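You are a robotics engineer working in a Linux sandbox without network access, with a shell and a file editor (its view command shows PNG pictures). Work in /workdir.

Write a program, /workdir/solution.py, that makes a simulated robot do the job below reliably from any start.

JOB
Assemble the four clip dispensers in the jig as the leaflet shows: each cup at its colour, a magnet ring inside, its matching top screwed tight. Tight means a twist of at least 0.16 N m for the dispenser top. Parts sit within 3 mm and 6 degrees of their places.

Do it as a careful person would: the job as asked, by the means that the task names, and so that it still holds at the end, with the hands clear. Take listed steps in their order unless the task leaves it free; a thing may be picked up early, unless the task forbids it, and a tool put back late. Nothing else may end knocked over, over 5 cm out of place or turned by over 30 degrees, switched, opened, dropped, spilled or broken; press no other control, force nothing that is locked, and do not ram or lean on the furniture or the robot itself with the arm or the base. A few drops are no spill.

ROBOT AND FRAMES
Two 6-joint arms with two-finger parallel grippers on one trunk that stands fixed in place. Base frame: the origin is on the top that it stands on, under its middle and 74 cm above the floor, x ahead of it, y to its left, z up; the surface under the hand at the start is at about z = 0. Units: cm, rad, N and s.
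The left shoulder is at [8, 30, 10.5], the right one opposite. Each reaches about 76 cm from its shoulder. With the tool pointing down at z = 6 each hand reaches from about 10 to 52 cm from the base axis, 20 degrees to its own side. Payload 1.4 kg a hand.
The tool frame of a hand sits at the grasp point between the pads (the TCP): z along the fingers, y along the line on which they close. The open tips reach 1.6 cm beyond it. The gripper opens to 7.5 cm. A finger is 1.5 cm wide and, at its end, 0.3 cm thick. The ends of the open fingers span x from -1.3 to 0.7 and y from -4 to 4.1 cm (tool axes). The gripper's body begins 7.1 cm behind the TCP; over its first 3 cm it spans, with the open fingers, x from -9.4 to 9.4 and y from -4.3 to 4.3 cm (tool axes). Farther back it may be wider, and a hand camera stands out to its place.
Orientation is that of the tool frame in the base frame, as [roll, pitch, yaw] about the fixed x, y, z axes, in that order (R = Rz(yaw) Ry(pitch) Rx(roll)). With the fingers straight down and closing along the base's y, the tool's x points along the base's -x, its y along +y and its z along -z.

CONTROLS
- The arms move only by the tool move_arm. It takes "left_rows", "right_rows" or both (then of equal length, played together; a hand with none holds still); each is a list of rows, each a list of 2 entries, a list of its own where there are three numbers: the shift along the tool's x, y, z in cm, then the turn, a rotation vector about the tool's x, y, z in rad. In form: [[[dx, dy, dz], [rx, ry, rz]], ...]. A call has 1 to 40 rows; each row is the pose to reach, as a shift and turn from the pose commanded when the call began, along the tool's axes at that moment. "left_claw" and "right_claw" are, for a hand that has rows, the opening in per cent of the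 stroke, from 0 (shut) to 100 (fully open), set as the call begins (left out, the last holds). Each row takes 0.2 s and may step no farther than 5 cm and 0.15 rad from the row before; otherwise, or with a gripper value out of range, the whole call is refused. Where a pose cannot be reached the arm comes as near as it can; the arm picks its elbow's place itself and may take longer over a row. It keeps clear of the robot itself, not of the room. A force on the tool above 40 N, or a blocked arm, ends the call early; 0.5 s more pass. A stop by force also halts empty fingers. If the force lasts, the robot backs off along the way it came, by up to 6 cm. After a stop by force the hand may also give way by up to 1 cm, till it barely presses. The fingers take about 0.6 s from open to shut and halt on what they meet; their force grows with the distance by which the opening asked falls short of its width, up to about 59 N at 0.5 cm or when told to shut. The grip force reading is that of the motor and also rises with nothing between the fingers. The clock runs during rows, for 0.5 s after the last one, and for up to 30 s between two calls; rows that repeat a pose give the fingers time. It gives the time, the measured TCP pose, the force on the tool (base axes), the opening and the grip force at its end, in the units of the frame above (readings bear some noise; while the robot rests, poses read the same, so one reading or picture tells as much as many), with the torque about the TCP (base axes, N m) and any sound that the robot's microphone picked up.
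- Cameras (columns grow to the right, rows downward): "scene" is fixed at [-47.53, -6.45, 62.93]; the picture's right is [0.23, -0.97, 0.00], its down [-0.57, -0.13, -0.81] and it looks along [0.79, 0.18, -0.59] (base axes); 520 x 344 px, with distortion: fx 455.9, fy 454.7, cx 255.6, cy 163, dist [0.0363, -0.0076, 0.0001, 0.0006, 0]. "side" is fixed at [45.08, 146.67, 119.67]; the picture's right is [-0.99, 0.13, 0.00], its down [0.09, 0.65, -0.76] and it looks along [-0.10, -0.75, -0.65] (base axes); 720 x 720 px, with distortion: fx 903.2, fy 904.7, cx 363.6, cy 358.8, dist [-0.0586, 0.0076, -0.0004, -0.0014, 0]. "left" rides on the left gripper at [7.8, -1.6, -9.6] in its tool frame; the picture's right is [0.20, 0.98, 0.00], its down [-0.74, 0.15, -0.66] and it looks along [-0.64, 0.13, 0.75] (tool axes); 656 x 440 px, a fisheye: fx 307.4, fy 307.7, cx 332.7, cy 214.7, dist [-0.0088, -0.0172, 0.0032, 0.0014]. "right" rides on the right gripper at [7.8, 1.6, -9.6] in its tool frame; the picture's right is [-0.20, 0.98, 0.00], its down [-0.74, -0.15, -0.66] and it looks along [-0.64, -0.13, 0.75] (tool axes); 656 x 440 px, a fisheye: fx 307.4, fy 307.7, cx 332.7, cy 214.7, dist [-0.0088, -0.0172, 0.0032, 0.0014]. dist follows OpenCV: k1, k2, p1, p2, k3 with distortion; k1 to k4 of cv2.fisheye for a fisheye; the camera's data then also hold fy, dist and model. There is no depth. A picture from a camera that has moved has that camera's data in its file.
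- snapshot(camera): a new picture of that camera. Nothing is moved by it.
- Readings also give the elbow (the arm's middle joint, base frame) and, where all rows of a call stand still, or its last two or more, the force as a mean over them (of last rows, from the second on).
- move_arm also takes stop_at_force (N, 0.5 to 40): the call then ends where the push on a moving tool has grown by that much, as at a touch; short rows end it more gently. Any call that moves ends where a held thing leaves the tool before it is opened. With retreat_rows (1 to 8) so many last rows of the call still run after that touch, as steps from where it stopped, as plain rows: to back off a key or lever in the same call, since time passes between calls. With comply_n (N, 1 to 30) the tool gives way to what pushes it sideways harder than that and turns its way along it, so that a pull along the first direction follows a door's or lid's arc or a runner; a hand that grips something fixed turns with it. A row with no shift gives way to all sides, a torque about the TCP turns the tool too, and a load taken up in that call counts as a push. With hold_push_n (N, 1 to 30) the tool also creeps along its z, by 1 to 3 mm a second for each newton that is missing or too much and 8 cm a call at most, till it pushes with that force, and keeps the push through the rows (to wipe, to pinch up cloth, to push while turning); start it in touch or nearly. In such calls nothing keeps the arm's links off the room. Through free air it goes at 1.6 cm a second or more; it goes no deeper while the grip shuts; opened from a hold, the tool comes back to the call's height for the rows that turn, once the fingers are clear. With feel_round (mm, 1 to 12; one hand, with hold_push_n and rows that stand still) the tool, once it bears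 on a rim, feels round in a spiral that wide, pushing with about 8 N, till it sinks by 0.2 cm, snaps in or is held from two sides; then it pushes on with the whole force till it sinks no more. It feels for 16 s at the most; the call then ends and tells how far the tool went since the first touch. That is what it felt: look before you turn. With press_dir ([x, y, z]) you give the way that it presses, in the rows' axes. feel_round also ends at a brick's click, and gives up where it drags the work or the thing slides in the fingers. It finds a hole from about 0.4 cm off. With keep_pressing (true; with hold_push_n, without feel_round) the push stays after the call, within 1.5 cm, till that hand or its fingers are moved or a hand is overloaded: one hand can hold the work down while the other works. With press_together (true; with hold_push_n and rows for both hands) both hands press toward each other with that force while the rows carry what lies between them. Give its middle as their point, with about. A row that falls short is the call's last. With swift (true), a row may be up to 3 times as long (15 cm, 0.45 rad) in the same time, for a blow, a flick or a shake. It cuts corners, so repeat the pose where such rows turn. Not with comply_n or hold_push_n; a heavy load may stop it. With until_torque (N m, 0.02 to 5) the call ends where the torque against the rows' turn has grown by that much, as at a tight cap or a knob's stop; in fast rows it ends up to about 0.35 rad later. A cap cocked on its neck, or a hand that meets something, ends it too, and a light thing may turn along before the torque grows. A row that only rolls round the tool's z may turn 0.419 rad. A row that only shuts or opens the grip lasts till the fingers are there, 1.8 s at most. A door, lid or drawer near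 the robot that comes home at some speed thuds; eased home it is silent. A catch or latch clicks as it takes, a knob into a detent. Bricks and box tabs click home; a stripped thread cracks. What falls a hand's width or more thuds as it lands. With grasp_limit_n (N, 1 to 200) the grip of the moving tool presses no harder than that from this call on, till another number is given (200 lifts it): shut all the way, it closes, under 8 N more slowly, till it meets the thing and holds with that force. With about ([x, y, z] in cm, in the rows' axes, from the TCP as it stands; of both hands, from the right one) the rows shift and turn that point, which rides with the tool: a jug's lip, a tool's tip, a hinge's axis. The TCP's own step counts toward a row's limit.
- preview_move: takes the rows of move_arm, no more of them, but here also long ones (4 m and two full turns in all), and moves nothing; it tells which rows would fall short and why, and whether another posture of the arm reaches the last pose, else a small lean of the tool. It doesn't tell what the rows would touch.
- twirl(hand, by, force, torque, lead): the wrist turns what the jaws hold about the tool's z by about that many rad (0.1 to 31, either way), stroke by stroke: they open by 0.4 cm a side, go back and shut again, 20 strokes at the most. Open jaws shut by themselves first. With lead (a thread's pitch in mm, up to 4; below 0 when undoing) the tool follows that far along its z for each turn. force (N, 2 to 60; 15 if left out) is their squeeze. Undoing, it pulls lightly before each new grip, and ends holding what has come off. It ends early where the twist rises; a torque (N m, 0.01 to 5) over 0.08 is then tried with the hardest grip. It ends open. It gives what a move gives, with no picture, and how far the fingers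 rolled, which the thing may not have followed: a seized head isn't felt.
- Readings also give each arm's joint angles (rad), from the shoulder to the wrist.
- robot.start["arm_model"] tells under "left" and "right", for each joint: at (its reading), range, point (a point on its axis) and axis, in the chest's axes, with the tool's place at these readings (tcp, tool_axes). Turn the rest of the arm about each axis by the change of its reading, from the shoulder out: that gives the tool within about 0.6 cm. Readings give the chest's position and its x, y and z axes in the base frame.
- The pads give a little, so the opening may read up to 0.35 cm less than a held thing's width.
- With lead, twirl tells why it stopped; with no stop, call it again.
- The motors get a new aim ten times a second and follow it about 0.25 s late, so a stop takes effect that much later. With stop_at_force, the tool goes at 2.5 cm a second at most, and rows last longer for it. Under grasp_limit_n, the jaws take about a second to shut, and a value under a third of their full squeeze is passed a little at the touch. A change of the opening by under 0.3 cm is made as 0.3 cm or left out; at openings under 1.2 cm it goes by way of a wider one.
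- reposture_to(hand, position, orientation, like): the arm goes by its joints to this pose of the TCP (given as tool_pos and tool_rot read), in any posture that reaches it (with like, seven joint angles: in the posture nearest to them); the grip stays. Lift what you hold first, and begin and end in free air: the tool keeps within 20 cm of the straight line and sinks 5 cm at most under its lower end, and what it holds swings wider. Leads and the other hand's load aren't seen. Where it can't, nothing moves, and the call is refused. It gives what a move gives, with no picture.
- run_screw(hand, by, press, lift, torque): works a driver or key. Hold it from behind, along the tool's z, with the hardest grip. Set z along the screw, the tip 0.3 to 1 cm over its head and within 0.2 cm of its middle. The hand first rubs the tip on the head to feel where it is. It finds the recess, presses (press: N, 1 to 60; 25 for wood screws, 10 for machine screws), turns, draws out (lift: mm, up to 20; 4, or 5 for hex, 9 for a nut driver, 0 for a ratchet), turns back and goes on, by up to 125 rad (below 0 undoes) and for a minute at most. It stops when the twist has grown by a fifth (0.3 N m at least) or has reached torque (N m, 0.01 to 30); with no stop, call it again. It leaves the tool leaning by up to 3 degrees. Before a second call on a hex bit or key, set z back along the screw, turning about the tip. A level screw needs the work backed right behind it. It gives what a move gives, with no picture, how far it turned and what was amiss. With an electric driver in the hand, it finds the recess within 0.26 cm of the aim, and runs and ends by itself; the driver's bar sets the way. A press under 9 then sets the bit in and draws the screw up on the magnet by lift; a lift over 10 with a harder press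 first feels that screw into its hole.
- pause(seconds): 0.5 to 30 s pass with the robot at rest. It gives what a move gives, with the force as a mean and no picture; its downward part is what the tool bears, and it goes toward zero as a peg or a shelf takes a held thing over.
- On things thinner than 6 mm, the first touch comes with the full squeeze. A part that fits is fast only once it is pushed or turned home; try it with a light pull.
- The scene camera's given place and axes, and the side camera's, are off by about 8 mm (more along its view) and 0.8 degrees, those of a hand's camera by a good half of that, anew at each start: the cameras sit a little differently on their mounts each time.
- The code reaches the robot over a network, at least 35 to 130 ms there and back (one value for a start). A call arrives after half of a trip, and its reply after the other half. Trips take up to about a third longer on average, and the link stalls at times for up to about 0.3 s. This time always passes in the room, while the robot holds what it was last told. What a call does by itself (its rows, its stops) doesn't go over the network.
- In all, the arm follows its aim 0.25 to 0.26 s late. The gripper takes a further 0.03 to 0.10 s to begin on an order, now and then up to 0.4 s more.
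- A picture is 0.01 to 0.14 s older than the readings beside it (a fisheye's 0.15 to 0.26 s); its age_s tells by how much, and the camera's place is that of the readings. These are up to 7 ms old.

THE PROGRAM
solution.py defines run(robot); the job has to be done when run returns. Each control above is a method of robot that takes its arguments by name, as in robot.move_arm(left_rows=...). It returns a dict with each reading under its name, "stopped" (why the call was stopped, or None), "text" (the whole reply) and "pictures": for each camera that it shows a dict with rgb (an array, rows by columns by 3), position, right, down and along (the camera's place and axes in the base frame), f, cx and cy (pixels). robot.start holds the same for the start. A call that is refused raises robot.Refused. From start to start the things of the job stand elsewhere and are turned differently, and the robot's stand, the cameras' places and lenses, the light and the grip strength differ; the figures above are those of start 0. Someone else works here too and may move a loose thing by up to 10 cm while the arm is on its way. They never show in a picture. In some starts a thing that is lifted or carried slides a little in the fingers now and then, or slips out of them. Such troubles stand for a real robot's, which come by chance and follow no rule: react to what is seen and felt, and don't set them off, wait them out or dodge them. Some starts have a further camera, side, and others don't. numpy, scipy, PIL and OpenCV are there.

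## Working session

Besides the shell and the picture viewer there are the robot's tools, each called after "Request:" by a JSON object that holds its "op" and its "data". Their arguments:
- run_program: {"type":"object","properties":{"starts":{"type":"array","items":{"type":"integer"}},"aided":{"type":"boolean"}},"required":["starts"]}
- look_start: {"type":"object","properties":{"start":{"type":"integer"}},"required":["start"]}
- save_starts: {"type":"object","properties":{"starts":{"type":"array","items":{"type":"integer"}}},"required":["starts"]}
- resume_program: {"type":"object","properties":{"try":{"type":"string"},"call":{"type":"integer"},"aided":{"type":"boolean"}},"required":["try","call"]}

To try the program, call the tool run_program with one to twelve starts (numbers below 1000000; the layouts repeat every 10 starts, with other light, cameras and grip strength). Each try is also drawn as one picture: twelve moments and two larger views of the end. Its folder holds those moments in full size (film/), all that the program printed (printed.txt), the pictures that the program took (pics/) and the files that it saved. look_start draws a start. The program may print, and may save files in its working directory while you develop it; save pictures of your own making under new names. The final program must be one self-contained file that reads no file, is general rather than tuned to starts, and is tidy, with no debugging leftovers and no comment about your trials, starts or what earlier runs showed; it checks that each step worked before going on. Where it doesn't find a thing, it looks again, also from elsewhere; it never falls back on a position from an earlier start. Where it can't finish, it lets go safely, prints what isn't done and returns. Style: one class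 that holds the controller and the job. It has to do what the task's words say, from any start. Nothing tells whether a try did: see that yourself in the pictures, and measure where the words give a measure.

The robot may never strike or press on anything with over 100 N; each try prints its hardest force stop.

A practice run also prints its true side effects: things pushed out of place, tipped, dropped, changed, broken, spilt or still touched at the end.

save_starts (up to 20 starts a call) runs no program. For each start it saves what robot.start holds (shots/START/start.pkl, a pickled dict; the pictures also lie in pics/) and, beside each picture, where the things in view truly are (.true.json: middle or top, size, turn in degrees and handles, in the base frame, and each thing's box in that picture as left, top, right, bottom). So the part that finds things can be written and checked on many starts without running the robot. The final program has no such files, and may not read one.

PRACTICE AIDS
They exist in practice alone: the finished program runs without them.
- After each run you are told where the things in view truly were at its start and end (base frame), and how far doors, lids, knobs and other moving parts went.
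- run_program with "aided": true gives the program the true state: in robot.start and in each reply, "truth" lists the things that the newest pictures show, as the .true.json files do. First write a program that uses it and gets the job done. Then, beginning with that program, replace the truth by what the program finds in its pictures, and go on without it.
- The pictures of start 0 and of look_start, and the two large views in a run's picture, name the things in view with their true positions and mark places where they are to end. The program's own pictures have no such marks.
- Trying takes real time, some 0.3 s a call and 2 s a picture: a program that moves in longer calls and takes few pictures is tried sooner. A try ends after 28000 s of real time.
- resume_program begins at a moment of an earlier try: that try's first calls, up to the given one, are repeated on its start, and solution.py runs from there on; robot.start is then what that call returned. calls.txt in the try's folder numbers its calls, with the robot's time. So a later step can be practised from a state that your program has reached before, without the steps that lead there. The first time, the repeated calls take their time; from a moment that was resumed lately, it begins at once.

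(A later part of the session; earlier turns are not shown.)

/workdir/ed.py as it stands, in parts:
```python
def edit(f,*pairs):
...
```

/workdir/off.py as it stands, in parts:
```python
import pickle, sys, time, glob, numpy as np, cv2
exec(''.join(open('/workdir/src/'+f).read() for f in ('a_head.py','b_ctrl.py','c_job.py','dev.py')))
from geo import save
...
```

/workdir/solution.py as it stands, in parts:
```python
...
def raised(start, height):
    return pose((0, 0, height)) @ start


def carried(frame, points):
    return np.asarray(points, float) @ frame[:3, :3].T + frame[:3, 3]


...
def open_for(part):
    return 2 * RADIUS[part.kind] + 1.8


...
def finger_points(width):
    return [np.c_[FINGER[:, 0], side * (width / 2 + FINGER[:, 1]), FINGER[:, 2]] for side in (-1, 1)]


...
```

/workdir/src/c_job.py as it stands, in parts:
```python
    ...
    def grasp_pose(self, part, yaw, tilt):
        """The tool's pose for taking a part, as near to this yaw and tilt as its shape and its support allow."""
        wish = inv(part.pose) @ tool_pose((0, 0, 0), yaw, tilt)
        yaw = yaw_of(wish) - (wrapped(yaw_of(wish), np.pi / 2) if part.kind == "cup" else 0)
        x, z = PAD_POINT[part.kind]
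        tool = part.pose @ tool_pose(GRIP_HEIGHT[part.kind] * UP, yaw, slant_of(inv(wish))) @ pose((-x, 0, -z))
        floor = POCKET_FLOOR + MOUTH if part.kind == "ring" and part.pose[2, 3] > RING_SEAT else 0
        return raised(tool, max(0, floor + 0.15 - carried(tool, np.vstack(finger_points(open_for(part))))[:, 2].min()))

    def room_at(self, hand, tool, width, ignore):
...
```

```bash
cd /workdir && sed -n 1560,1845p final_028.py
```

```text
        self.travel(hand, goal @ inv(hand.held.pose))
        return yaw_of(seat) + twist

    def lower_into(self, hand, entry, depth, tolerance, relax=True):
        """Line the held part up with the pose that entry() gives, and lower it by depth."""
        def sight():
            if self.look(hand).jig.match < 0.6:
                raise Trouble("the jig is not seen clearly")
            self.check_load(hand)
            return raised(entry(), -0.1) @ inv(hand.held.pose)

        goal = self.line_up(hand, sight, 0.65, tolerance)
        self.sink(hand, goal[2, 3] - depth, relax)

    def load_height(self, hand):
        """How high above the pockets' floors the held part's underside is seen."""
        self.look(hand)
        return (self.tool(hand) @ hand.held.pose)[2, 3] - POCKET_FLOOR

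    def insert_cup(self, hand):
        slot, depth = self.order.index(hand.held.tint), POCKET_RIM - POCKET_FLOOR
        yaw = self.bring_over(hand, self.pocket(slot), depth + 2, np.radians([0, 90, -90]))
        seat = upright(*self.pocket(slot)[:3, 3], yaw)
        self.lower_into(hand, lambda: raised(seat, depth), depth + 0.1, 0.08)
        hand.held.outline = neck_outline(hand.held.tint)
        if self.load_height(hand) > 0.55:
            raise Trouble("the cup rests on the pocket's rim")
        cup = self.placed["cup", slot] = altered(self.let_go(hand), pose=seat, doubt=IN_POCKET)
        self.look(hand)
        if not cup.seen or apart(cup.pose, seat) > 0.3:
            self.lose(self.placed.pop(("cup", slot)), seat)
            raise Trouble("the cup does not stand in its pocket")
        self.done.add(("cup", slot))

    def insert_ring(self, hand, slot):
        mouth = self.over_cup(slot, MOUTH, yaw_of(self.pocket(slot)))
        yaw = self.bring_over(hand, mouth, 2.2, np.radians([0, -25, 25, -50, 50]))
        self.lower_into(hand, lambda: self.over_cup(slot, MOUTH, yaw), MOUTH - RING_SEAT + 0.15, 0.07)
        if self.load_height(hand) > MOUTH - 0.05:
            raise Trouble("the ring rests on the cup's rim")
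        self.let_go(hand)
        self.placed["ring", slot] = altered(new_part("ring", "black", self.over_cup(slot, RING_SEAT, 0)),
                                            outline=eye_outline(30), doubt=ON_CUP)
        self.check_ring(hand, slot)

    def check_ring(self, hand, slot):
        """See that the ring lies level in the cup's mouth."""
        cup, ring = self.placed["cup", slot], self.placed["ring", slot]
        cup.outline = band_outline(cup.tint)
        view = self.look(hand)
        trial = altered(ring, pose=self.over_cup(slot, RING_SEAT, 0), doubt=ON_CUP + (0, 0, 0, 0.2, 0.2, 0))
        fit_outlines(view, [trial], FIXED, (8, 5, 3, 2.5))
        if trial.match < 0.5 or lean_of(trial.pose) > 0.05:
            cup.outline = neck_outline(cup.tint)
            self.lose(self.placed.pop(("ring", slot)), trial.pose)
            raise Trouble("the ring does not lie level in the cup")
        self.done.add(("ring", slot))

    # ------------------------------------------------------------------------ screwing

    def seat_top(self, hand):
        slot = self.order.index(hand.held.tint)
        mouth = self.over_cup(slot, MOUTH, yaw_of(self.pocket(slot)))
        yaw = self.bring_over(hand, mouth, 2.6, np.radians([35, 15, -5, -25, -45]))
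        self.lower_into(hand, lambda: self.over_cup(slot, MOUTH + 0.3, yaw), 1.5, 0.07, relax=False)
        if self.load_height(hand) > TOP_LOOSE + 0.3:
            raise Trouble("the top rests on the cup's rim")
        seat, hand.held = hand.held.pose, None
        self.note_top(slot)
        self.screw(hand, slot, seat)

    def note_top(self, slot):
        self.placed["top", slot] = altered(new_part("top", self.order[slot], self.over_cup(slot, TOP_LOOSE, 0)),
                                           doubt=ON_CUP, turned=0.0)

    def landed(self, part):
        """Whether this is a top that has fallen squarely onto its cup, which would come along if it were lifted."""
        return (part.kind == "top" and lean_of(part.pose) < 0.1
                and apart(part.pose, self.pocket(self.order.index(part.tint))) < 0.7)

    def orbit(self, hand, start, centre, way, brisk=np.inf):
        """Postures that turn the tool from start about the vertical through centre, and their whole turn.

        They go as far as there is room, and slowly beyond the turn brisk.
        """
        def posture(turn, seed):
            return self.leaning(hand, pose(centre[:3, 3], turn * UP) @ pose(-centre[:3, 3]) @ start, seed)

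        angles, span = hand.angles, 0.0
        while span < 4:
            angles = posture(way * (span + 0.06), angles)
            if angles is None or way * angles[5] > ROLL_RANGE or self.clearance(hand, angles, hand.width, centre) < 1:
                break
            span += 0.06
        path, brisk = [hand.angles], np.clip(brisk, 0, span)
        for turn in np.r_[brisk * eased(brisk, 0.11), np.arange(brisk, span, 0.035)]:
            path.append(posture(way * turn, path[-1]))
        return path[1:], span

    def twist(self, hand):
        """The torque with which the gripped top resists being screwed on."""
        return self.reply[hand.name + "_ft_torque"][2]

    def stroke(self, hand, slot, seat):
        """Turn the gripped top on as far as the wrist goes; True if it has met resistance."""
        top = self.placed["top", slot]
        pressed = self.over_cup(slot, top.pose[2, 3] - POCKET_FLOOR - PRESS, yaw_of(self.tool(hand) @ seat))
        aims = self.aims_along(hand, self.orbit(hand, pressed @ inv(seat), pressed, -1, BRISK_TURN - top.turned)[0])
        for first in range(0, len(aims), 10):
            # The torque stop watches the turn of a call's first row, so that row is a plain roll.
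            free = self.play(hand, [hand.aim - 0.015 * ROLL] + aims[first:first + 10], until_torque=SEAT_TORQUE)
            if not free or self.twist(hand) > 2 * SEAT_TORQUE:
                return True
        return False

    def tighten(self, hand, slot, seat):
        """Wind the command on beyond the seated top; True once the twist is well above what is asked."""
        here = self.tool(hand) @ seat
        for turn in np.arange(0.07, 0.45, 0.025):
            goal = self.over_cup(slot, here[2, 3] - POCKET_FLOOR - PRESS / 2, yaw_of(here) - turn)
            angles = self.leaning(hand, goal @ inv(seat), hand.angles)
            if angles is None or -angles[5] > ROLL_RANGE + 0.2 or (turn > 0.15 and self.twist(hand) < 0.1):
                break
            self.play(hand, [(hand.aim + angles) / 2, angles, angles])
            if self.twist(hand) > TIGHT_TORQUE:
                return True
        return False

    def regrip(self, hand, slot):
        """Turn the open fingers back around the top and grip it anew; returns its pose in the tool's frame."""
        top = self.placed["top", slot]
        top.pose = self.over_cup(slot, top.pose[2, 3] - POCKET_FLOOR, 0)
        start = self.grasp_pose(top, yaw_of(self.tool(hand)), WORK_TILT)
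        path, span = self.orbit(hand, start, top.pose, 1)
        self.follow(hand, path)
        yaw = yaw_of(start) + span
        for _ in range(4):
            self.look(hand)
            if not top.seen:
                raise Trouble("the top is not between the fingers")
            goal = self.grasp_pose(top, yaw, WORK_TILT)
            error = difference(goal, self.tool(hand))
            if abs(error[2]) > 0.35 or norm(error[3:5]) > 0.05:
                self.move(hand, goal, 1.0)
            elif norm(error[:2]) > 0.25:
                self.trim(hand, self.correction(hand, goal, WRIST, 3)[0])
            else:
                break
        self.shut(hand, top)
        return self.seat_in_hand(hand, top)

    def screw(self, hand, slot, seat):
        """Screw the gripped top down stroke by stroke, tighten it and leave it."""
        top, tight = self.placed["top", slot], False
        for _ in range(8):
            yaw = yaw_of(self.tool(hand))
            tight = self.stroke(hand, slot, seat) and self.tighten(hand, slot, seat)
            top.turned += (yaw - yaw_of(self.tool(hand)) + 1) % (2 * np.pi) - 1
            top.pose[2, 3] = POCKET_FLOOR + max(TOP_LOOSE - 0.064 * top.turned, TOP_TIGHT)
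            self.play(hand, [hand.angles] * 2)
            self.grip(hand, open_for(top))
            if tight or top.turned > MOST_TURN:
                break
            seat = self.regrip(hand, slot)
        self.move(hand, backed(self.tool(hand), 4))
        self.look(hand)
        if not tight or top.turned < LEAST_TURN:
            raise Trouble("the top does not screw down")
        self.done.add(("top", slot))

    def resume_top(self, hand, slot):
        """Grip a top that is on its cup but not yet tight, and go on screwing."""
        top, yaw = self.placed["top", slot], yaw_of(self.pocket(slot)) + 0.5
        self.make_way_for(hand)
        self.travel(hand, backed(self.grasp_pose(top, yaw, WORK_TILT), 4), open_for(top))
        self.look(hand)
        self.move(hand, self.hover(hand, self.grasp_pose(top, yaw, WORK_TILT), 0.8))
        self.close_on(hand, top, yaw, WORK_TILT)
        self.screw(hand, slot, self.seat_in_hand(hand, top))

    # ------------------------------------------------------------------------ the job

    def open_steps(self):
        """What is left to do as (kind, slot), in the leaflet's order."""
        return [step for step in product(("cup", "ring", "top"), range(4)) if step not in self.done]

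    def advance(self):
        """Take the one next action that the state of the work calls for."""
        hand, kind = self.left, self.open_steps()[0][0]
        slots = [slot for other, slot in self.open_steps() if other == kind]
        begun = [slot for slot in slots if (kind, slot) in self.placed]
        tints = ["black"] + [self.order[slot] for slot in slots]
        parts = [part for part in self.loose if part.kind == kind and part.tint in tints]
        if self.right.held:
            self.set_down(self.right)
        elif hand.held and not (hand.held.kind == kind and self.suits_jig(hand)):
            self.set_down(hand)
        elif hand.held and kind == "cup":
            self.insert_cup(hand)
        elif hand.held and kind == "ring":
            self.insert_ring(hand, slots[0])
        elif hand.held:
            self.seat_top(hand)
        elif self.dropped:
            part, self.dropped = self.dropped, None
            if len(self.lying(part.kind, part.tint)) < self.unplaced(part.kind, part.tint):
                self.search(part.kind, [part.tint])
        elif any(map(self.landed, parts)):
            part = next(filter(self.landed, parts))
            self.forget(part)
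            self.note_top(self.order.index(part.tint))
        elif begun:
            self.resume_top(hand, begun[0])
        elif parts:
            self.pick(parts)
        else:
            self.search(kind, tints)

    def lose(self, part, place):
        """Note that a part has got away near this place, and may now lie anyhow."""
        self.fallen.add((part.kind, part.tint))
        self.dropped, self.missed_at = part, place

    def recover(self, hand):
        """After a trouble, find out whether the load is still there and draw back from the work."""
        self.anchor(hand)
        if hand.held and not self.spans(hand, hand.held):
            self.lose(hand.held, self.tool(hand))
            hand.held = None
        if hand.held:
            hand.held.outline = part_outline(hand.held.kind, hand.held.tint)
            away = raised(self.tool(hand), 2)
        else:
            self.grip(hand, max(hand.width, 6.4))
            away = backed(self.tool(hand), 4)
        if self.tool(hand)[2, 3] < 6 or self.clearance(hand, hand.angles, hand.width) < 1.5:
            self.move(hand, away)
            self.anchor(hand)
        self.scan(self.look(hand))

    def attempt(self, action):
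        """Run an action; if it fails, bring each arm that is at work into a known state."""
        try:
            action()
        except self.setbacks as trouble:
            self.trouble = str(trouble)
            for hand in (self.right, self.left):
                if hand.ready and not self.resting(hand):
                    with suppress(*self.setbacks):
                        self.recover(hand)

    def work(self):
        while self.open_steps() and self.patience > 0:
            count = len(self.done)
            self.attempt(self.advance)
            self.patience = PATIENCE if len(self.done) > count else self.patience - 1

    def leave(self):
        """Put down whatever is still held and take both hands clear."""
        for hand in (self.right, self.left):
            for _ in range(3):
                if hand.held:
                    self.attempt(lambda: self.set_down(hand))
            self.attempt(lambda: self.park(hand))

    def run(self):
        for hand in (self.left, self.right):
            self.anchor(hand)
        self.attempt(self.survey)
        if self.left.ready:
            self.attempt(self.enlist_right)
            self.work()
        self.leave()
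        if self.open_steps():
            print(f"Stopped because {self.trouble}. Not done:",
                  ", ".join(f"the {self.order[slot]} dispenser's {kind}" for kind, slot in self.open_steps()))
        else:
            print("All four dispensers are assembled.")


def run(robot):
    DispenserJob(robot).run()
```

```bash
cd /workdir && PYTHONPATH=. python3 - <<'E'
from ed import edit
edit('c_job.py',
'''        return raised(tool, max(0, floor + 0.15 - carried(tool, np.vstack(finger_points(open_for(part))))[:, 2].min()))
''',
'''        lowest = carried(tool, np.vstack(finger_points(open_for(part))))[:, 2].min()
        return raised(tool, max(0, floor + 0.15 - lowest))
''')
E
./mkfinal; diff final_028.py solution.py; cp solution.py final_029.py; cp -r src src_029; grep -c '#D' solution.py
```

```text
unused top []
unused methods []
unread attrs []
1843 lines
1320c1320,1321
<         return raised(tool, max(0, floor + 0.15 - carried(tool, np.vstack(finger_points(open_for(part))))[:, 2].min()))
---
>         lowest = carried(tool, np.vstack(finger_points(open_for(part))))[:, 2].min()
>         return raised(tool, max(0, floor + 0.15 - lowest))
0
```

Request:
{"op": "run_program", "data": {"starts": [180,181,182,183,184,185,186,187,188,189,194,197], "aided": false}}

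```text
start 180: the program ran to its end; ended at 1044 s after 524 calls; force stops 0; side effects: none; picture: runs/029_start180/film.png
truly, at the start (base frame, cm): dispenser cup middle [54.8, 43.9, 2.9], turned -146.0 degrees; magnet ring middle [33.9, 27.8, 0.5], turned -45.0 degrees; dispenser cup middle [57.8, 16.5, 2.9], turned -124.0 degrees; magnet ring middle [36.9, 21.8, 0.5], turned -67.0 degrees; dispenser cup middle [54.1, 28.0, 2.9], turned -101.0 degrees; magnet ring middle [32.5, 17.2, 0.5], turned -36.0 degrees; dispenser cup middle [51.4, 37.3, 2.9], turned -143.0 degrees; magnet ring middle [26.3, 11.0, 0.5], turned -23.0 degrees; dispenser top middle [9.4, -17.6, 1.0], turned -80.0 degrees; dispenser top middle [15.2, 11.4, 1.0], turned -75.0 degrees; dispenser top middle [13.4, -2.5, 1.0], turned -46.0 degrees; dispenser top middle [19.4, -7.2, 1.0], turned -23.0 degrees; leaflet middle [56.6, -8.9, 13.3], turned -136.0 degrees; postal box lid flap middle [55.8, 58.6, 0.2], turned to 0.0 degrees (shut 90.0, open 0.0); postal box left lid wing middle [69.4, 56.9, 0.2], turned to 0.0 degrees (shut 90.0, open 0.0); postal box lid middle [61.9, 64.7, 0.2], turned to 0.0 degrees (shut 90.0, open 0.0)
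truly, at the end (base frame, cm): dispenser cup middle [46.3, 19.5, 3.8], turned 135.0 degrees; magnet ring middle [46.3, 19.5, 6.8], turned -89.0 degrees; dispenser cup middle [39.9, 13.1, 3.8], turned 134.0 degrees; magnet ring middle [39.9, 13.0, 6.8], turned -92.0 degrees; dispenser cup middle [33.6, 6.7, 3.8], turned -136.0 degrees; magnet ring middle [33.6, 6.7, 6.8], turned -62.0 degrees; dispenser cup middle [27.2, 0.4, 3.8], turned 134.0 degrees; magnet ring middle [27.2, 0.4, 6.8], turned -32.0 degrees; dispenser top middle [46.3, 19.5, 6.7], turned -93.0 degrees; dispenser top middle [39.9, 13.1, 6.7], turned -137.0 degrees; dispenser top middle [33.6, 6.7, 6.7], turned -68.0 degrees; dispenser top middle [27.2, 0.4, 6.7], turned -64.0 degrees; green lead middle [-17.1, -33.6, 0.2]; postal box lid flap middle [55.8, 58.6, 0.2], turned to 0.0 degrees (shut 90.0, open 0.0)
truly, parts that move: postal box lid flap turns from 90 (shut) to 0 (open) degrees: 0 at the start, 0 to 0 on the way, 0 at the end; postal box left lid wing turns from 90 (shut) to 0 (open) degrees: 0 at the start, 0 to 0 on the way, 0 at the end; postal box lid turns from 90 (shut) to 0 (open) degrees: 0 at the start, 0 to 0 on the way, 0 at the end; postal box right lid wing turns from 90 (shut) to 0 (open) degrees: 0 at the start, 0 to 0 on the way, 0 at the end
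All four dispensers are assembled.

start 181: the program ran to its end; ended at 996 s after 509 calls; force stops 0; side effects: none; picture: runs/029_start181/film.png
truly, at the start (base frame, cm): dispenser cup middle [45.2, 40.4, 2.9], turned -113.0 degrees; magnet ring middle [25.8, 29.9, 0.5], turned -57.0 degrees; dispenser cup middle [54.6, 15.8, 2.9], turned -147.0 degrees; magnet ring middle [31.5, 21.4, 0.5], turned -76.0 degrees; dispenser cup middle [64.3, 37.3, 2.9], turned -154.0 degrees; magnet ring middle [28.5, 16.1, 0.5], turned -60.0 degrees; dispenser cup middle [51.7, 28.4, 2.9], turned -124.0 degrees; magnet ring middle [19.4, 3.0, 0.5], turned -23.0 degrees; dispenser top middle [25.3, -17.3, 1.0], turned -12.0 degrees; dispenser top middle [12.4, 0.4, 1.0], turned -32.0 degrees; dispenser top middle [18.8, -5.9, 1.0], turned -69.0 degrees; dispenser top middle [8.1, -9.8, 1.0], turned -39.0 degrees; postal box lid flap middle [55.8, 58.6, 0.2], turned to 0.0 degrees (shut 90.0, open 0.0); leaflet middle [58.0, -4.2, 13.3], turned -139.0 degrees; postal box left lid wing middle [69.4, 56.9, 0.2], turned to 0.0 degrees (shut 90.0, open 0.0); postal box lid middle [61.9, 64.7, 0.2], turned to 0.0 degrees (shut 90.0, open 0.0)
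truly, at the end (base frame, cm): dispenser cup middle [46.3, 19.4, 3.8], turned -136.0 degrees; magnet ring middle [33.6, 6.8, 6.8], turned -105.0 degrees; dispenser cup middle [40.0, 13.1, 3.8], turned -136.0 degrees; magnet ring middle [46.2, 19.4, 6.8], turned -107.0 degrees; dispenser cup middle [33.6, 6.7, 3.8], turned 134.0 degrees; magnet ring middle [39.9, 13.1, 6.8], turned -77.0 degrees; dispenser cup middle [27.2, 0.3, 3.8], turned -136.0 degrees; magnet ring middle [27.2, 0.4, 6.8], turned -21.0 degrees; dispenser top middle [46.3, 19.4, 6.7], turned -22.0 degrees; dispenser top middle [40.0, 13.1, 6.7], turned -67.0 degrees; dispenser top middle [33.6, 6.7, 6.7], turned -95.0 degrees; dispenser top middle [27.2, 0.3, 6.7], turned -49.0 degrees; green lead middle [-17.1, -33.6, 0.2]; postal box lid flap middle [55.8, 58.6, 0.2], turned to 0.0 degrees (shut 90.0, open 0.0)
truly, parts that move: postal box lid flap turns from 90 (shut) to 0 (open) degrees: 0 at the start, 0 to 0 on the way, 0 at the end; postal box left lid wing turns from 90 (shut) to 0 (open) degrees: 0 at the start, 0 to 0 on the way, 0 at the end; postal box lid turns from 90 (shut) to 0 (open) degrees: 0 at the start, 0 to 0 on the way, 0 at the end; postal box right lid wing turns from 90 (shut) to 0 (open) degrees: 0 at the start, 0 to 0 on the way, 0 at the end; postal box back wall turns from 90 (shut) to 0 (open) degrees: -0 at the start, -0 to -0 on the way, -0 at the end; postal box left back ear turns from 90 (shut) to 0 (open) degrees: 0 at the start, 0 to 0 on the way, 0 at the end
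All four dispensers are assembled.

start 182: the program ran to its end; ended at 960 s after 508 calls; force stops 0; side effects: none; picture: runs/029_start182/film.png
truly, at the start (base frame, cm): dispenser cup middle [54.5, 43.5, 2.9], turned -119.0 degrees; magnet ring middle [41.6, 29.3, 0.5], turned -16.0 degrees; dispenser cup middle [54.3, 27.9, 2.9], turned -153.0 degrees; magnet ring middle [33.7, 20.4, 0.5], turned -46.0 degrees; dispenser cup middle [64.4, 27.0, 2.9], turned -149.0 degrees; magnet ring middle [26.2, 16.5, 0.5], turned -32.0 degrees; dispenser cup middle [34.4, 32.7, 2.9], turned -138.0 degrees; magnet ring middle [18.9, 6.9, 0.5], turned -69.0 degrees; dispenser top middle [24.9, -21.7, 1.0], turned -33.0 degrees; dispenser top middle [9.9, 8.8, 1.0], turned -72.0 degrees; dispenser top middle [18.3, -14.1, 1.0], turned -64.0 degrees; dispenser top middle [14.6, -2.7, 1.0], turned -42.0 degrees; leaflet middle [52.7, -0.2, 13.3], turned -128.0 degrees; postal box lid flap middle [55.8, 58.6, 0.2], turned to 0.0 degrees (shut 90.0, open 0.0); postal box left lid wing middle [69.4, 56.9, 0.2], turned to 0.0 degrees (shut 90.0, open 0.0); postal box lid middle [61.9, 64.7, 0.2], turned to 0.0 degrees (shut 90.0, open 0.0)
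truly, at the end (base frame, cm): dispenser cup middle [46.3, 19.4, 3.8], turned -136.0 degrees; magnet ring middle [46.3, 19.5, 6.8], turned -63.0 degrees; dispenser cup middle [40.0, 13.1, 3.8], turned 134.0 degrees; magnet ring middle [27.2, 0.4, 6.8], turned -74.0 degrees; dispenser cup middle [33.6, 6.7, 3.8], turned -136.0 degrees; magnet ring middle [40.0, 13.1, 6.8], turned -47.0 degrees; dispenser cup middle [27.2, 0.4, 3.8], turned 135.0 degrees; magnet ring middle [33.6, 6.7, 6.8], turned -56.0 degrees; dispenser top middle [46.3, 19.4, 6.7], turned -41.0 degrees; dispenser top middle [40.0, 13.1, 6.7], turned -103.0 degrees; dispenser top middle [33.6, 6.7, 6.7], turned -100.0 degrees; dispenser top middle [27.2, 0.4, 6.7], turned -77.0 degrees; green lead middle [-17.1, -33.6, 0.2]; postal box lid flap middle [55.8, 58.6, 0.2], turned to 0.0 degrees (shut 90.0, open 0.0); leaflet middle [52.7, -0.2, 13.3], turned -128.0 degrees
truly, parts that move: postal box lid flap turns from 90 (shut) to 0 (open) degrees: 0 at the start, 0 to 0 on the way, 0 at the end; postal box left lid wing turns from 90 (shut) to 0 (open) degrees: 0 at the start, 0 to 0 on the way, 0 at the end; postal box lid turns from 90 (shut) to 0 (open) degrees: 0 at the start, 0 to 0 on the way, 0 at the end; postal box right lid wing turns from 90 (shut) to 0 (open) degrees: 0 at the start, 0 to 0 on the way, 0 at the end; postal box left back ear turns from 90 (shut) to 0 (open) degrees: 0 at the start, 0 to 0 on the way, 0 at the end
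All four dispensers are assembled.

start 183: the program ran to its end; ended at 1091 s after 570 calls; force stops 0; side effects: none; picture: runs/029_start183/film.png
truly, at the start (base frame, cm): dispenser cup middle [57.1, 43.9, 2.9], turned -147.0 degrees; magnet ring middle [23.4, 24.2, 0.5], turned -9.0 degrees; dispenser cup middle [55.1, 29.5, 2.9], turned -155.0 degrees; magnet ring middle [32.1, 20.1, 0.5], turned -46.0 degrees; dispenser cup middle [70.8, 22.8, 2.9], turned -121.0 degrees; magnet ring middle [35.5, 24.3, 0.5], turned -55.0 degrees; dispenser cup middle [37.9, 40.1, 2.9], turned -98.0 degrees; magnet ring middle [17.9, 2.3, 0.5], turned -52.0 degrees; dispenser top middle [26.5, -18.8, 1.0], turned -8.0 degrees; dispenser top middle [6.6, 9.3, 1.0], turned -64.0 degrees; dispenser top middle [17.0, -12.4, 1.0], turned -70.0 degrees; dispenser top middle [9.7, -17.1, 1.0], turned -54.0 degrees; leaflet middle [53.7, -2.9, 13.3], turned -154.0 degrees; postal box lid flap middle [55.8, 58.6, 0.2], turned to 0.0 degrees (shut 90.0, open 0.0); postal box left lid wing middle [69.4, 56.9, 0.2], turned to 0.0 degrees (shut 90.0, open 0.0); postal box lid middle [61.9, 64.7, 0.2], turned to 0.0 degrees (shut 90.0, open 0.0)
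truly, at the end (base frame, cm): dispenser cup middle [46.3, 19.4, 3.8], turned 134.0 degrees; magnet ring middle [27.2, 0.4, 6.8], turned -67.0 degrees; dispenser cup middle [40.0, 13.1, 3.8], turned 134.0 degrees; magnet ring middle [40.0, 13.1, 6.8], turned -92.0 degrees; dispenser cup middle [33.6, 6.7, 3.8], turned -136.0 degrees; magnet ring middle [33.5, 6.7, 6.8], turned -93.0 degrees; dispenser cup middle [27.2, 0.4, 3.8], turned -135.0 degrees; magnet ring middle [46.3, 19.5, 6.8], turned -33.0 degrees; dispenser top middle [46.3, 19.4, 6.7], turned -51.0 degrees; dispenser top middle [40.0, 13.1, 6.7], turned -127.0 degrees; dispenser top middle [33.6, 6.7, 6.7], turned -105.0 degrees; dispenser top middle [27.2, 0.4, 6.7], turned -48.0 degrees; green lead middle [-17.1, -33.6, 0.2]; postal box lid flap middle [55.8, 58.6, 0.2], turned to 0.0 degrees (shut 90.0, open 0.0)
truly, parts that move: postal box lid flap turns from 90 (shut) to 0 (open) degrees: 0 at the start, 0 to 0 on the way, 0 at the end; postal box left lid wing turns from 90 (shut) to 0 (open) degrees: 0 at the start, 0 to 0 on the way, 0 at the end; postal box lid turns from 90 (shut) to 0 (open) degrees: 0 at the start, 0 to 0 on the way, 0 at the end; postal box right lid wing turns from 90 (shut) to 0 (open) degrees: 0 at the start, 0 to 0 on the way, 0 at the end; postal box left back ear turns from 90 (shut) to 0 (open) degrees: 0 at the start, 0 to 0 on the way, 0 at the end
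All four dispensers are assembled.

start 184: the program ran to its end; ended at 1013 s after 508 calls; force stops 0; side effects: none; picture: runs/029_start184/film.png
truly, at the start (base frame, cm): dispenser cup middle [46.1, 43.6, 2.9], turned -113.0 degrees; magnet ring middle [42.2, 30.4, 0.5], turned -35.0 degrees; dispenser cup middle [58.7, 19.9, 2.9], turned -152.0 degrees; magnet ring middle [35.9, 26.2, 0.5], turned -16.0 degrees; dispenser cup middle [53.9, 27.7, 2.9], turned -130.0 degrees; magnet ring middle [30.2, 18.5, 0.5], turned -31.0 degrees; dispenser cup middle [48.9, 33.8, 2.9], turned -117.0 degrees; magnet ring middle [23.7, 10.2, 0.5], turned -13.0 degrees; dispenser top middle [16.8, -21.4, 1.0], turned -32.0 degrees; dispenser top middle [10.5, 1.9, 1.0], turned -56.0 degrees; dispenser top middle [33.0, -10.8, 1.0], turned -53.0 degrees; dispenser top middle [17.1, -2.5, 1.0], turned -77.0 degrees; leaflet middle [63.8, 1.6, 13.3], turned -137.0 degrees; postal box lid flap middle [55.8, 58.6, 0.2], turned to 0.0 degrees (shut 90.0, open 0.0); postal box left lid wing middle [69.4, 56.9, 0.2], turned to 0.0 degrees (shut 90.0, open 0.0); postal box lid middle [61.9, 64.7, 0.2], turned to 0.0 degrees (shut 90.0, open 0.0)
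truly, at the end (base frame, cm): dispenser cup middle [46.3, 19.4, 3.8], turned -135.0 degrees; magnet ring middle [46.3, 19.5, 6.8], turned -83.0 degrees; dispenser cup middle [40.0, 13.1, 3.8], turned -136.0 degrees; magnet ring middle [33.6, 6.7, 6.8], turned -51.0 degrees; dispenser cup middle [33.6, 6.7, 3.8], turned -136.0 degrees; magnet ring middle [40.0, 13.1, 6.8], turned -55.0 degrees; dispenser cup middle [27.2, 0.3, 3.8], turned -136.0 degrees; magnet ring middle [27.2, 0.3, 6.8], turned -13.0 degrees; dispenser top middle [46.3, 19.4, 6.7], turned 2.0 degrees; dispenser top middle [40.0, 13.1, 6.7], turned -88.0 degrees; dispenser top middle [33.6, 6.7, 6.7], turned -75.0 degrees; dispenser top middle [27.2, 0.3, 6.7], turned -72.0 degrees; green lead middle [-17.1, -33.6, 0.2]; postal box lid flap middle [55.8, 58.6, 0.2], turned to 0.0 degrees (shut 90.0, open 0.0)
truly, parts that move: postal box lid flap turns from 90 (shut) to 0 (open) degrees: 0 at the start, 0 to 0 on the way, 0 at the end; postal box left lid wing turns from 90 (shut) to 0 (open) degrees: 0 at the start, 0 to 0 on the way, 0 at the end; postal box lid turns from 90 (shut) to 0 (open) degrees: 0 at the start, 0 to 0 on the way, 0 at the end; postal box right lid wing turns from 90 (shut) to 0 (open) degrees: 0 at the start, 0 to 0 on the way, 0 at the end
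All four dispensers are assembled.

start 185: the program ran to its end; ended at 311 s after 215 calls; force stops 0; side effects: none; picture: runs/029_start185/film.png
truly, at the start (base frame, cm): dispenser cup middle [56.4, 41.5, 2.9], turned -175.0 degrees; magnet ring middle [42.7, 30.2, 0.5], turned -19.0 degrees; dispenser cup middle [61.6, 25.2, 2.9], turned -133.0 degrees; magnet ring middle [28.8, 20.3, 0.5], turned -70.0 degrees; dispenser cup middle [53.2, 26.8, 2.9], turned -155.0 degrees; magnet ring middle [34.9, 24.5, 0.5], turned -66.0 degrees; dispenser cup middle [49.2, 33.2, 2.9], turned -133.0 degrees; magnet ring middle [26.5, 11.0, 0.5], turned -16.0 degrees; dispenser top middle [27.7, -18.3, 1.0], turned -40.0 degrees; dispenser top middle [12.4, 8.4, 1.0], turned -56.0 degrees; dispenser top middle [22.1, -7.6, 1.0], turned -20.0 degrees; dispenser top middle [10.4, -6.3, 1.0], turned -58.0 degrees; leaflet middle [53.1, -3.4, 13.3], turned -131.0 degrees; postal box lid flap middle [55.8, 58.6, 0.2], turned to 0.0 degrees (shut 90.0, open 0.0); postal box left lid wing middle [69.4, 56.9, 0.2], turned to 0.0 degrees (shut 90.0, open 0.0); postal box lid middle [61.9, 64.7, 0.2], turned to 0.0 degrees (shut 90.0, open 0.0)
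truly, at the end (base frame, cm): dispenser cup middle [46.3, 19.5, 3.8], turned 135.0 degrees; magnet ring middle [42.7, 30.2, 0.5], turned -19.0 degrees; dispenser cup middle [70.5, 21.4, 2.9], turned -136.0 degrees; magnet ring middle [28.8, 20.3, 0.5], turned -70.0 degrees; dispenser cup middle [33.6, 6.8, 3.8], turned 135.0 degrees; magnet ring middle [34.9, 24.5, 0.5], turned -66.0 degrees; dispenser cup middle [27.2, 0.3, 3.8], turned 135.0 degrees; magnet ring middle [26.5, 11.0, 0.5], turned -16.0 degrees; dispenser top middle [27.7, -18.3, 1.0], turned -40.0 degrees; dispenser top middle [12.4, 8.4, 1.0], turned -56.0 degrees; dispenser top middle [22.1, -7.6, 1.0], turned -20.0 degrees; dispenser top middle [10.4, -6.3, 1.0], turned -58.0 degrees; green lead middle [-17.1, -33.6, 0.2]; postal box lid flap middle [55.8, 58.6, 0.2], turned to 0.0 degrees (shut 90.0, open 0.0)
truly, parts that move: postal box lid flap turns from 90 (shut) to 0 (open) degrees: 0 at the start, 0 to 0 on the way, 0 at the end; postal box left lid wing turns from 90 (shut) to 0 (open) degrees: 0 at the start, 0 to 0 on the way, 0 at the end; postal box lid turns from 90 (shut) to 0 (open) degrees: 0 at the start, 0 to 0 on the way, 0 at the end; postal box right lid wing turns from 90 (shut) to 0 (open) degrees: 0 at the start, 0 to 0 on the way, 0 at the end; postal box left back ear turns from 90 (shut) to 0 (open) degrees: 0 at the start, 0 to 0 on the way, 0 at the end
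Stopped because no cup can be reached. Not done: the blue dispenser's cup, the red dispenser's ring, the blue dispenser's ring, the green dispenser's ring, the yellow dispenser's ring, the red dispenser's top, the blue dispenser's top, the green dispenser's top, the yellow dispenser's top

start 186: the program ran to its end; ended at 954 s after 505 calls; force stops 0; side effects: none; picture: runs/029_start186/film.png
truly, at the start (base frame, cm): dispenser cup middle [57.5, 40.1, 2.9], turned -176.0 degrees; magnet ring middle [38.2, 25.1, 0.5], turned -13.0 degrees; dispenser cup middle [54.8, 28.1, 2.9], turned -170.0 degrees; magnet ring middle [31.1, 16.9, 0.5], turned -45.0 degrees; dispenser cup middle [65.3, 32.5, 2.9], turned -132.0 degrees; magnet ring middle [29.0, 22.8, 0.5], turned -59.0 degrees; dispenser cup middle [39.3, 35.0, 2.9], turned -117.0 degrees; magnet ring middle [20.3, 8.3, 0.5], turned -11.0 degrees; dispenser top middle [20.4, -25.8, 1.0], turned -77.0 degrees; dispenser top middle [15.6, 2.4, 1.0], turned -13.0 degrees; dispenser top middle [29.2, -9.0, 1.0], turned -60.0 degrees; dispenser top middle [6.5, 9.5, 1.0], turned -34.0 degrees; leaflet middle [60.9, 2.2, 13.3], turned -149.0 degrees; postal box lid flap middle [55.8, 58.6, 0.2], turned to 0.0 degrees (shut 90.0, open 0.0); postal box lid middle [61.9, 64.7, 0.2], turned to 0.0 degrees (shut 90.0, open 0.0)
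truly, at the end (base frame, cm): dispenser cup middle [46.4, 19.4, 3.8], turned 135.0 degrees; magnet ring middle [27.2, 0.4, 6.8], turned -55.0 degrees; dispenser cup middle [39.9, 13.1, 3.8], turned 134.0 degrees; magnet ring middle [40.0, 13.1, 6.8], turned -65.0 degrees; dispenser cup middle [33.6, 6.7, 3.8], turned -136.0 degrees; magnet ring middle [33.5, 6.7, 6.8], turned -91.0 degrees; dispenser cup middle [27.2, 0.4, 3.8], turned -136.0 degrees; magnet ring middle [46.4, 19.5, 6.8], turned -3.0 degrees; dispenser top middle [46.4, 19.4, 6.7], turned -115.0 degrees; dispenser top middle [39.9, 13.1, 6.7], turned -53.0 degrees; dispenser top middle [33.6, 6.7, 6.7], turned -113.0 degrees; dispenser top middle [27.2, 0.4, 6.7], turned -97.0 degrees; green lead middle [-17.1, -33.6, 0.2]; postal box lid flap middle [55.8, 58.6, 0.2], turned to 0.0 degrees (shut 90.0, open 0.0)
truly, parts that move: postal box lid flap turns from 90 (shut) to 0 (open) degrees: 0 at the start, 0 to 0 on the way, 0 at the end; postal box lid turns from 90 (shut) to 0 (open) degrees: 0 at the start, 0 to 0 on the way, 0 at the end; postal box right lid wing turns from 90 (shut) to 0 (open) degrees: 0 at the start, 0 to 0 on the way, 0 at the end; postal box left lid wing turns from 90 (shut) to 0 (open) degrees: 0 at the start, 0 to 0 on the way, 0 at the end; postal box back wall turns from 90 (shut) to 0 (open) degrees: -0 at the start, -0 to -0 on the way, -0 at the end; postal box left back ear turns from 90 (shut) to 0 (open) degrees: 0 at the start, 0 to 0 on the way, 0 at the end
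All four dispensers are assembled.

start 187: the program ran to its end; ended at 983 s after 503 calls; force stops 0; side effects: none; picture: runs/029_start187/film.png
truly, at the start (base frame, cm): dispenser cup middle [41.1, 41.1, 2.9], turned 179.0 degrees; magnet ring middle [34.4, 26.5, 0.5], turned -51.0 degrees; dispenser cup middle [54.1, 27.1, 2.9], turned -164.0 degrees; magnet ring middle [34.9, 19.6, 0.5], turned -54.0 degrees; dispenser cup middle [65.4, 34.3, 2.9], turned -99.0 degrees; magnet ring middle [26.9, 15.3, 0.5], turned -23.0 degrees; dispenser cup middle [45.5, 32.7, 2.9], turned -166.0 degrees; magnet ring middle [17.7, 19.3, 0.5], turned -64.0 degrees; dispenser top middle [15.8, -17.8, 1.0], turned -21.0 degrees; dispenser top middle [13.3, 2.8, 1.0], turned -16.0 degrees; dispenser top middle [30.2, -8.8, 1.0], turned -62.0 degrees; dispenser top middle [9.1, -10.3, 1.0], turned -41.0 degrees; leaflet middle [55.9, -5.7, 13.3], turned -140.0 degrees; postal box lid flap middle [55.8, 58.6, 0.2], turned to 0.0 degrees (shut 90.0, open 0.0); postal box left lid wing middle [69.4, 56.9, 0.2], turned to 0.0 degrees (shut 90.0, open 0.0); postal box lid middle [61.9, 64.7, 0.2], turned to 0.0 degrees (shut 90.0, open 0.0)
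truly, at the end (base frame, cm): dispenser cup middle [46.3, 19.4, 3.8], turned 134.0 degrees; magnet ring middle [39.9, 13.1, 6.8], turned -90.0 degrees; dispenser cup middle [40.0, 13.1, 3.8], turned 134.0 degrees; magnet ring middle [33.5, 6.7, 6.8], turned -80.0 degrees; dispenser cup middle [33.6, 6.7, 3.8], turned -136.0 degrees; magnet ring middle [46.3, 19.4, 6.8], turned -37.0 degrees; dispenser cup middle [27.2, 0.3, 3.8], turned 134.0 degrees; magnet ring middle [27.2, 0.3, 6.8], turned -113.0 degrees; dispenser top middle [46.3, 19.4, 6.7], turned -15.0 degrees; dispenser top middle [40.0, 13.1, 6.7], turned -52.0 degrees; dispenser top middle [33.6, 6.7, 6.7], turned -8.0 degrees; dispenser top middle [27.2, 0.3, 6.7], turned -52.0 degrees; green lead middle [-17.1, -33.6, 0.2]; postal box lid flap middle [55.8, 58.6, 0.2], turned to 0.0 degrees (shut 90.0, open 0.0)
truly, parts that move: postal box lid flap turns from 90 (shut) to 0 (open) degrees: 0 at the start, 0 to 0 on the way, 0 at the end; postal box left lid wing turns from 90 (shut) to 0 (open) degrees: 0 at the start, 0 to 0 on the way, 0 at the end; postal box lid turns from 90 (shut) to 0 (open) degrees: 0 at the start, 0 to 0 on the way, 0 at the end; postal box right lid wing turns from 90 (shut) to 0 (open) degrees: 0 at the start, 0 to 0 on the way, 0 at the end; postal box left back ear turns from 90 (shut) to 0 (open) degrees: 0 at the start, 0 to 0 on the way, 0 at the end
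All four dispensers are assembled.

start 188: the program ran to its end; ended at 921 s after 485 calls; force stops 0; side effects: none; picture: runs/029_start188/film.png
truly, at the start (base frame, cm): dispenser cup middle [47.6, 46.6, 2.9], turned -141.0 degrees; magnet ring middle [43.5, 28.1, 0.5], turned -46.0 degrees; dispenser cup middle [56.9, 27.4, 2.9], turned -166.0 degrees; magnet ring middle [30.9, 16.5, 0.5], turned -40.0 degrees; dispenser cup middle [65.1, 36.9, 2.9], turned -159.0 degrees; magnet ring middle [25.9, 12.8, 0.5], turned -56.0 degrees; dispenser cup middle [41.4, 34.9, 2.9], turned -106.0 degrees; magnet ring middle [17.9, 14.1, 0.5], turned -14.0 degrees; dispenser top middle [10.1, -17.7, 1.0], turned -55.0 degrees; dispenser top middle [7.5, 9.6, 1.0], turned -40.0 degrees; dispenser top middle [16.7, 0.8, 1.0], turned -25.0 degrees; dispenser top middle [7.8, -6.8, 1.0], turned -42.0 degrees; postal box lid flap middle [55.8, 58.6, 0.2], turned to 0.0 degrees (shut 90.0, open 0.0); leaflet middle [56.1, -3.6, 13.3], turned -122.0 degrees; postal box left lid wing middle [69.4, 56.9, 0.2], turned to 0.0 degrees (shut 90.0, open 0.0); postal box lid middle [61.9, 64.7, 0.2], turned to 0.0 degrees (shut 90.0, open 0.0)
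truly, at the end (base frame, cm): dispenser cup middle [46.3, 19.4, 3.8], turned 134.0 degrees; magnet ring middle [27.2, 0.4, 6.8], turned -60.0 degrees; dispenser cup middle [39.9, 13.0, 3.8], turned 134.0 degrees; magnet ring middle [40.0, 13.0, 6.8], turned -58.0 degrees; dispenser cup middle [33.6, 6.7, 3.8], turned 134.0 degrees; magnet ring middle [33.5, 6.7, 6.8], turned -61.0 degrees; dispenser cup middle [27.2, 0.4, 3.8], turned -135.0 degrees; magnet ring middle [46.3, 19.4, 6.8], turned -5.0 degrees; dispenser top middle [46.3, 19.4, 6.7], turned -51.0 degrees; dispenser top middle [39.9, 13.0, 6.7], turned -111.0 degrees; dispenser top middle [33.6, 6.7, 6.7], turned -81.0 degrees; dispenser top middle [27.2, 0.4, 6.7], turned -154.0 degrees; postal box lid flap middle [55.8, 58.6, 0.2], turned to 0.0 degrees (shut 90.0, open 0.0); green lead middle [-17.1, -33.6, 0.2]
truly, parts that move: postal box lid flap turns from 90 (shut) to 0 (open) degrees: 0 at the start, 0 to 0 on the way, 0 at the end; postal box left lid wing turns from 90 (shut) to 0 (open) degrees: 0 at the start, 0 to 0 on the way, 0 at the end; postal box lid turns from 90 (shut) to 0 (open) degrees: 0 at the start, 0 to 0 on the way, 0 at the end; postal box right lid wing turns from 90 (shut) to 0 (open) degrees: 0 at the start, 0 to 0 on the way, 0 at the end; postal box left back ear turns from 90 (shut) to 0 (open) degrees: 0 at the start, 0 to 0 on the way, 0 at the end
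All four dispensers are assembled.

start 189: the program ran to its end; ended at 990 s after 509 calls; force stops 0; side effects: none; picture: runs/029_start189/film.png
truly, at the start (base frame, cm): dispenser cup middle [42.6, 40.8, 2.9], turned 178.0 degrees; magnet ring middle [41.4, 24.5, 0.5], turned -24.0 degrees; dispenser cup middle [56.3, 24.0, 2.9], turned -120.0 degrees; magnet ring middle [24.5, 21.6, 0.5], turned -34.0 degrees; dispenser cup middle [62.8, 36.4, 2.9], turned -150.0 degrees; magnet ring middle [24.0, 13.7, 0.5], turned -68.0 degrees; dispenser cup middle [49.2, 32.0, 2.9], turned -144.0 degrees; magnet ring middle [19.4, 6.6, 0.5], turned -66.0 degrees; dispenser top middle [17.8, -22.4, 1.0], turned -25.0 degrees; dispenser top middle [13.9, 15.5, 1.0], turned -38.0 degrees; dispenser top middle [22.0, -8.5, 1.0], turned -52.0 degrees; dispenser top middle [10.6, -6.3, 1.0], turned -47.0 degrees; leaflet middle [52.7, -0.5, 13.3], turned -136.0 degrees; postal box lid flap middle [55.8, 58.6, 0.2], turned to 0.0 degrees (shut 90.0, open 0.0); postal box left lid wing middle [69.4, 56.9, 0.2], turned to 0.0 degrees (shut 90.0, open 0.0); postal box lid middle [61.9, 64.7, 0.2], turned to 0.0 degrees (shut 90.0, open 0.0)
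truly, at the end (base frame, cm): dispenser cup middle [46.3, 19.4, 3.8], turned 134.0 degrees; magnet ring middle [27.2, 0.3, 6.8], turned -31.0 degrees; dispenser cup middle [39.9, 13.1, 3.8], turned -135.0 degrees; magnet ring middle [40.0, 13.1, 6.8], turned -52.0 degrees; dispenser cup middle [33.6, 6.7, 3.8], turned 134.0 degrees; magnet ring middle [46.4, 19.4, 6.8], turned -74.0 degrees; dispenser cup middle [27.2, 0.3, 3.8], turned 135.0 degrees; magnet ring middle [33.6, 6.7, 6.8], turned -51.0 degrees; dispenser top middle [46.3, 19.4, 6.7], turned 24.0 degrees; dispenser top middle [39.9, 13.1, 6.7], turned -114.0 degrees; dispenser top middle [33.6, 6.7, 6.7], turned -66.0 degrees; dispenser top middle [27.2, 0.3, 6.7], turned -74.0 degrees; green lead middle [-17.1, -33.6, 0.2]; postal box lid flap middle [55.8, 58.6, 0.2], turned to 0.0 degrees (shut 90.0, open 0.0); leaflet middle [52.7, -0.5, 13.3], turned -136.0 degrees
truly, parts that move: postal box lid flap turns from 90 (shut) to 0 (open) degrees: 0 at the start, 0 to 0 on the way, 0 at the end; postal box left lid wing turns from 90 (shut) to 0 (open) degrees: 0 at the start, 0 to 0 on the way, 0 at the end; postal box lid turns from 90 (shut) to 0 (open) degrees: 0 at the start, 0 to 0 on the way, 0 at the end; postal box right lid wing turns from 90 (shut) to 0 (open) degrees: 0 at the start, 0 to 0 on the way, 0 at the end; postal box left back ear turns from 90 (shut) to 0 (open) degrees: 0 at the start, 0 to 0 on the way, 0 at the end
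All four dispensers are assembled.

start 194: the program ran to its end; ended at 1007 s after 521 calls; force stops 0; side effects: none; picture: runs/029_start194/film.png
truly, at the start (base frame, cm): dispenser cup middle [46.1, 43.6, 2.9], turned -113.0 degrees; magnet ring middle [42.2, 30.4, 0.5], turned -35.0 degrees; dispenser cup middle [58.7, 19.9, 2.9], turned -152.0 degrees; magnet ring middle [35.9, 26.2, 0.5], turned -16.0 degrees; dispenser cup middle [53.9, 27.7, 2.9], turned -130.0 degrees; magnet ring middle [30.2, 18.5, 0.5], turned -31.0 degrees; dispenser cup middle [48.9, 33.8, 2.9], turned -117.0 degrees; magnet ring middle [23.7, 10.2, 0.5], turned -13.0 degrees; dispenser top middle [16.8, -21.4, 1.0], turned -32.0 degrees; dispenser top middle [10.5, 1.9, 1.0], turned -56.0 degrees; dispenser top middle [33.0, -10.8, 1.0], turned -53.0 degrees; dispenser top middle [17.1, -2.5, 1.0], turned -77.0 degrees; leaflet middle [63.8, 1.6, 13.3], turned -137.0 degrees; postal box lid flap middle [55.8, 58.6, 0.2], turned to 0.0 degrees (shut 90.0, open 0.0); postal box left lid wing middle [69.4, 56.9, 0.2], turned to 0.0 degrees (shut 90.0, open 0.0); postal box lid middle [61.9, 64.7, 0.2], turned to 0.0 degrees (shut 90.0, open 0.0)
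truly, at the end (base frame, cm): dispenser cup middle [46.3, 19.5, 3.8], turned 134.0 degrees; magnet ring middle [39.9, 13.1, 6.8], turned -82.0 degrees; dispenser cup middle [39.9, 13.1, 3.8], turned -136.0 degrees; magnet ring middle [46.3, 19.4, 6.8], turned -58.0 degrees; dispenser cup middle [33.6, 6.7, 3.8], turned -136.0 degrees; magnet ring middle [27.2, 0.3, 6.8], turned -56.0 degrees; dispenser cup middle [27.2, 0.3, 3.8], turned -136.0 degrees; magnet ring middle [33.6, 6.8, 6.8], turned -15.0 degrees; dispenser top middle [46.3, 19.5, 6.7], turned 3.0 degrees; dispenser top middle [39.9, 13.1, 6.7], turned -87.0 degrees; dispenser top middle [33.6, 6.7, 6.7], turned -68.0 degrees; dispenser top middle [27.2, 0.3, 6.7], turned -73.0 degrees; green lead middle [-17.1, -33.6, 0.2]; postal box lid flap middle [55.8, 58.6, 0.2], turned to 0.0 degrees (shut 90.0, open 0.0)
truly, parts that move: postal box lid flap turns from 90 (shut) to 0 (open) degrees: 0 at the start, 0 to 0 on the way, 0 at the end; postal box left lid wing turns from 90 (shut) to 0 (open) degrees: 0 at the start, 0 to 0 on the way, 0 at the end; postal box lid turns from 90 (shut) to 0 (open) degrees: 0 at the start, 0 to 0 on the way, 0 at the end; postal box right lid wing turns from 90 (shut) to 0 (open) degrees: 0 at the start, 0 to 0 on the way, 0 at the end
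All four dispensers are assembled.

start 197: the program ran to its end; ended at 1000 s after 512 calls; force stops 0; side effects: none; picture: runs/029_start197/film.png
truly, at the start (base frame, cm): dispenser cup middle [41.1, 41.1, 2.9], turned 179.0 degrees; magnet ring middle [34.4, 26.5, 0.5], turned -51.0 degrees; dispenser cup middle [54.1, 27.1, 2.9], turned -164.0 degrees; magnet ring middle [34.9, 19.6, 0.5], turned -54.0 degrees; dispenser cup middle [65.4, 34.3, 2.9], turned -99.0 degrees; magnet ring middle [26.9, 15.3, 0.5], turned -23.0 degrees; dispenser cup middle [45.5, 32.7, 2.9], turned -166.0 degrees; magnet ring middle [17.7, 19.3, 0.5], turned -64.0 degrees; dispenser top middle [15.8, -17.8, 1.0], turned -21.0 degrees; dispenser top middle [13.3, 2.8, 1.0], turned -16.0 degrees; dispenser top middle [30.2, -8.8, 1.0], turned -62.0 degrees; dispenser top middle [9.1, -10.3, 1.0], turned -41.0 degrees; leaflet middle [55.9, -5.7, 13.3], turned -140.0 degrees; postal box lid flap middle [55.8, 58.6, 0.2], turned to 0.0 degrees (shut 90.0, open 0.0); postal box left lid wing middle [69.4, 56.9, 0.2], turned to 0.0 degrees (shut 90.0, open 0.0); postal box lid middle [61.9, 64.7, 0.2], turned to 0.0 degrees (shut 90.0, open 0.0)
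truly, at the end (base frame, cm): dispenser cup middle [46.3, 19.5, 3.8], turned 134.0 degrees; magnet ring middle [39.9, 13.1, 6.8], turned -90.0 degrees; dispenser cup middle [39.9, 13.1, 3.8], turned 134.0 degrees; magnet ring middle [33.6, 6.7, 6.8], turned -81.0 degrees; dispenser cup middle [33.6, 6.7, 3.8], turned -135.0 degrees; magnet ring middle [46.4, 19.5, 6.8], turned -37.0 degrees; dispenser cup middle [27.2, 0.3, 3.8], turned 134.0 degrees; magnet ring middle [27.2, 0.3, 6.8], turned -102.0 degrees; dispenser top middle [46.3, 19.5, 6.7], turned 0.0 degrees; dispenser top middle [39.9, 13.1, 6.7], turned -53.0 degrees; dispenser top middle [33.6, 6.7, 6.7], turned -8.0 degrees; dispenser top middle [27.2, 0.3, 6.7], turned -52.0 degrees; green lead middle [-17.1, -33.6, 0.2]; postal box lid flap middle [55.8, 58.6, 0.2], turned to 0.0 degrees (shut 90.0, open 0.0)
truly, parts that move: postal box lid flap turns from 90 (shut) to 0 (open) degrees: 0 at the start, 0 to 0 on the way, 0 at the end; postal box left lid wing turns from 90 (shut) to 0 (open) degrees: 0 at the start, 0 to 0 on the way, 0 at the end; postal box lid turns from 90 (shut) to 0 (open) degrees: 0 at the start, 0 to 0 on the way, 0 at the end; postal box right lid wing turns from 90 (shut) to 0 (open) degrees: 0 at the start, 0 to 0 on the way, 0 at the end; postal box left back ear turns from 90 (shut) to 0 (open) degrees: 0 at the start, 0 to 0 on the way, 0 at the end
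All four dispensers are assembled.
```

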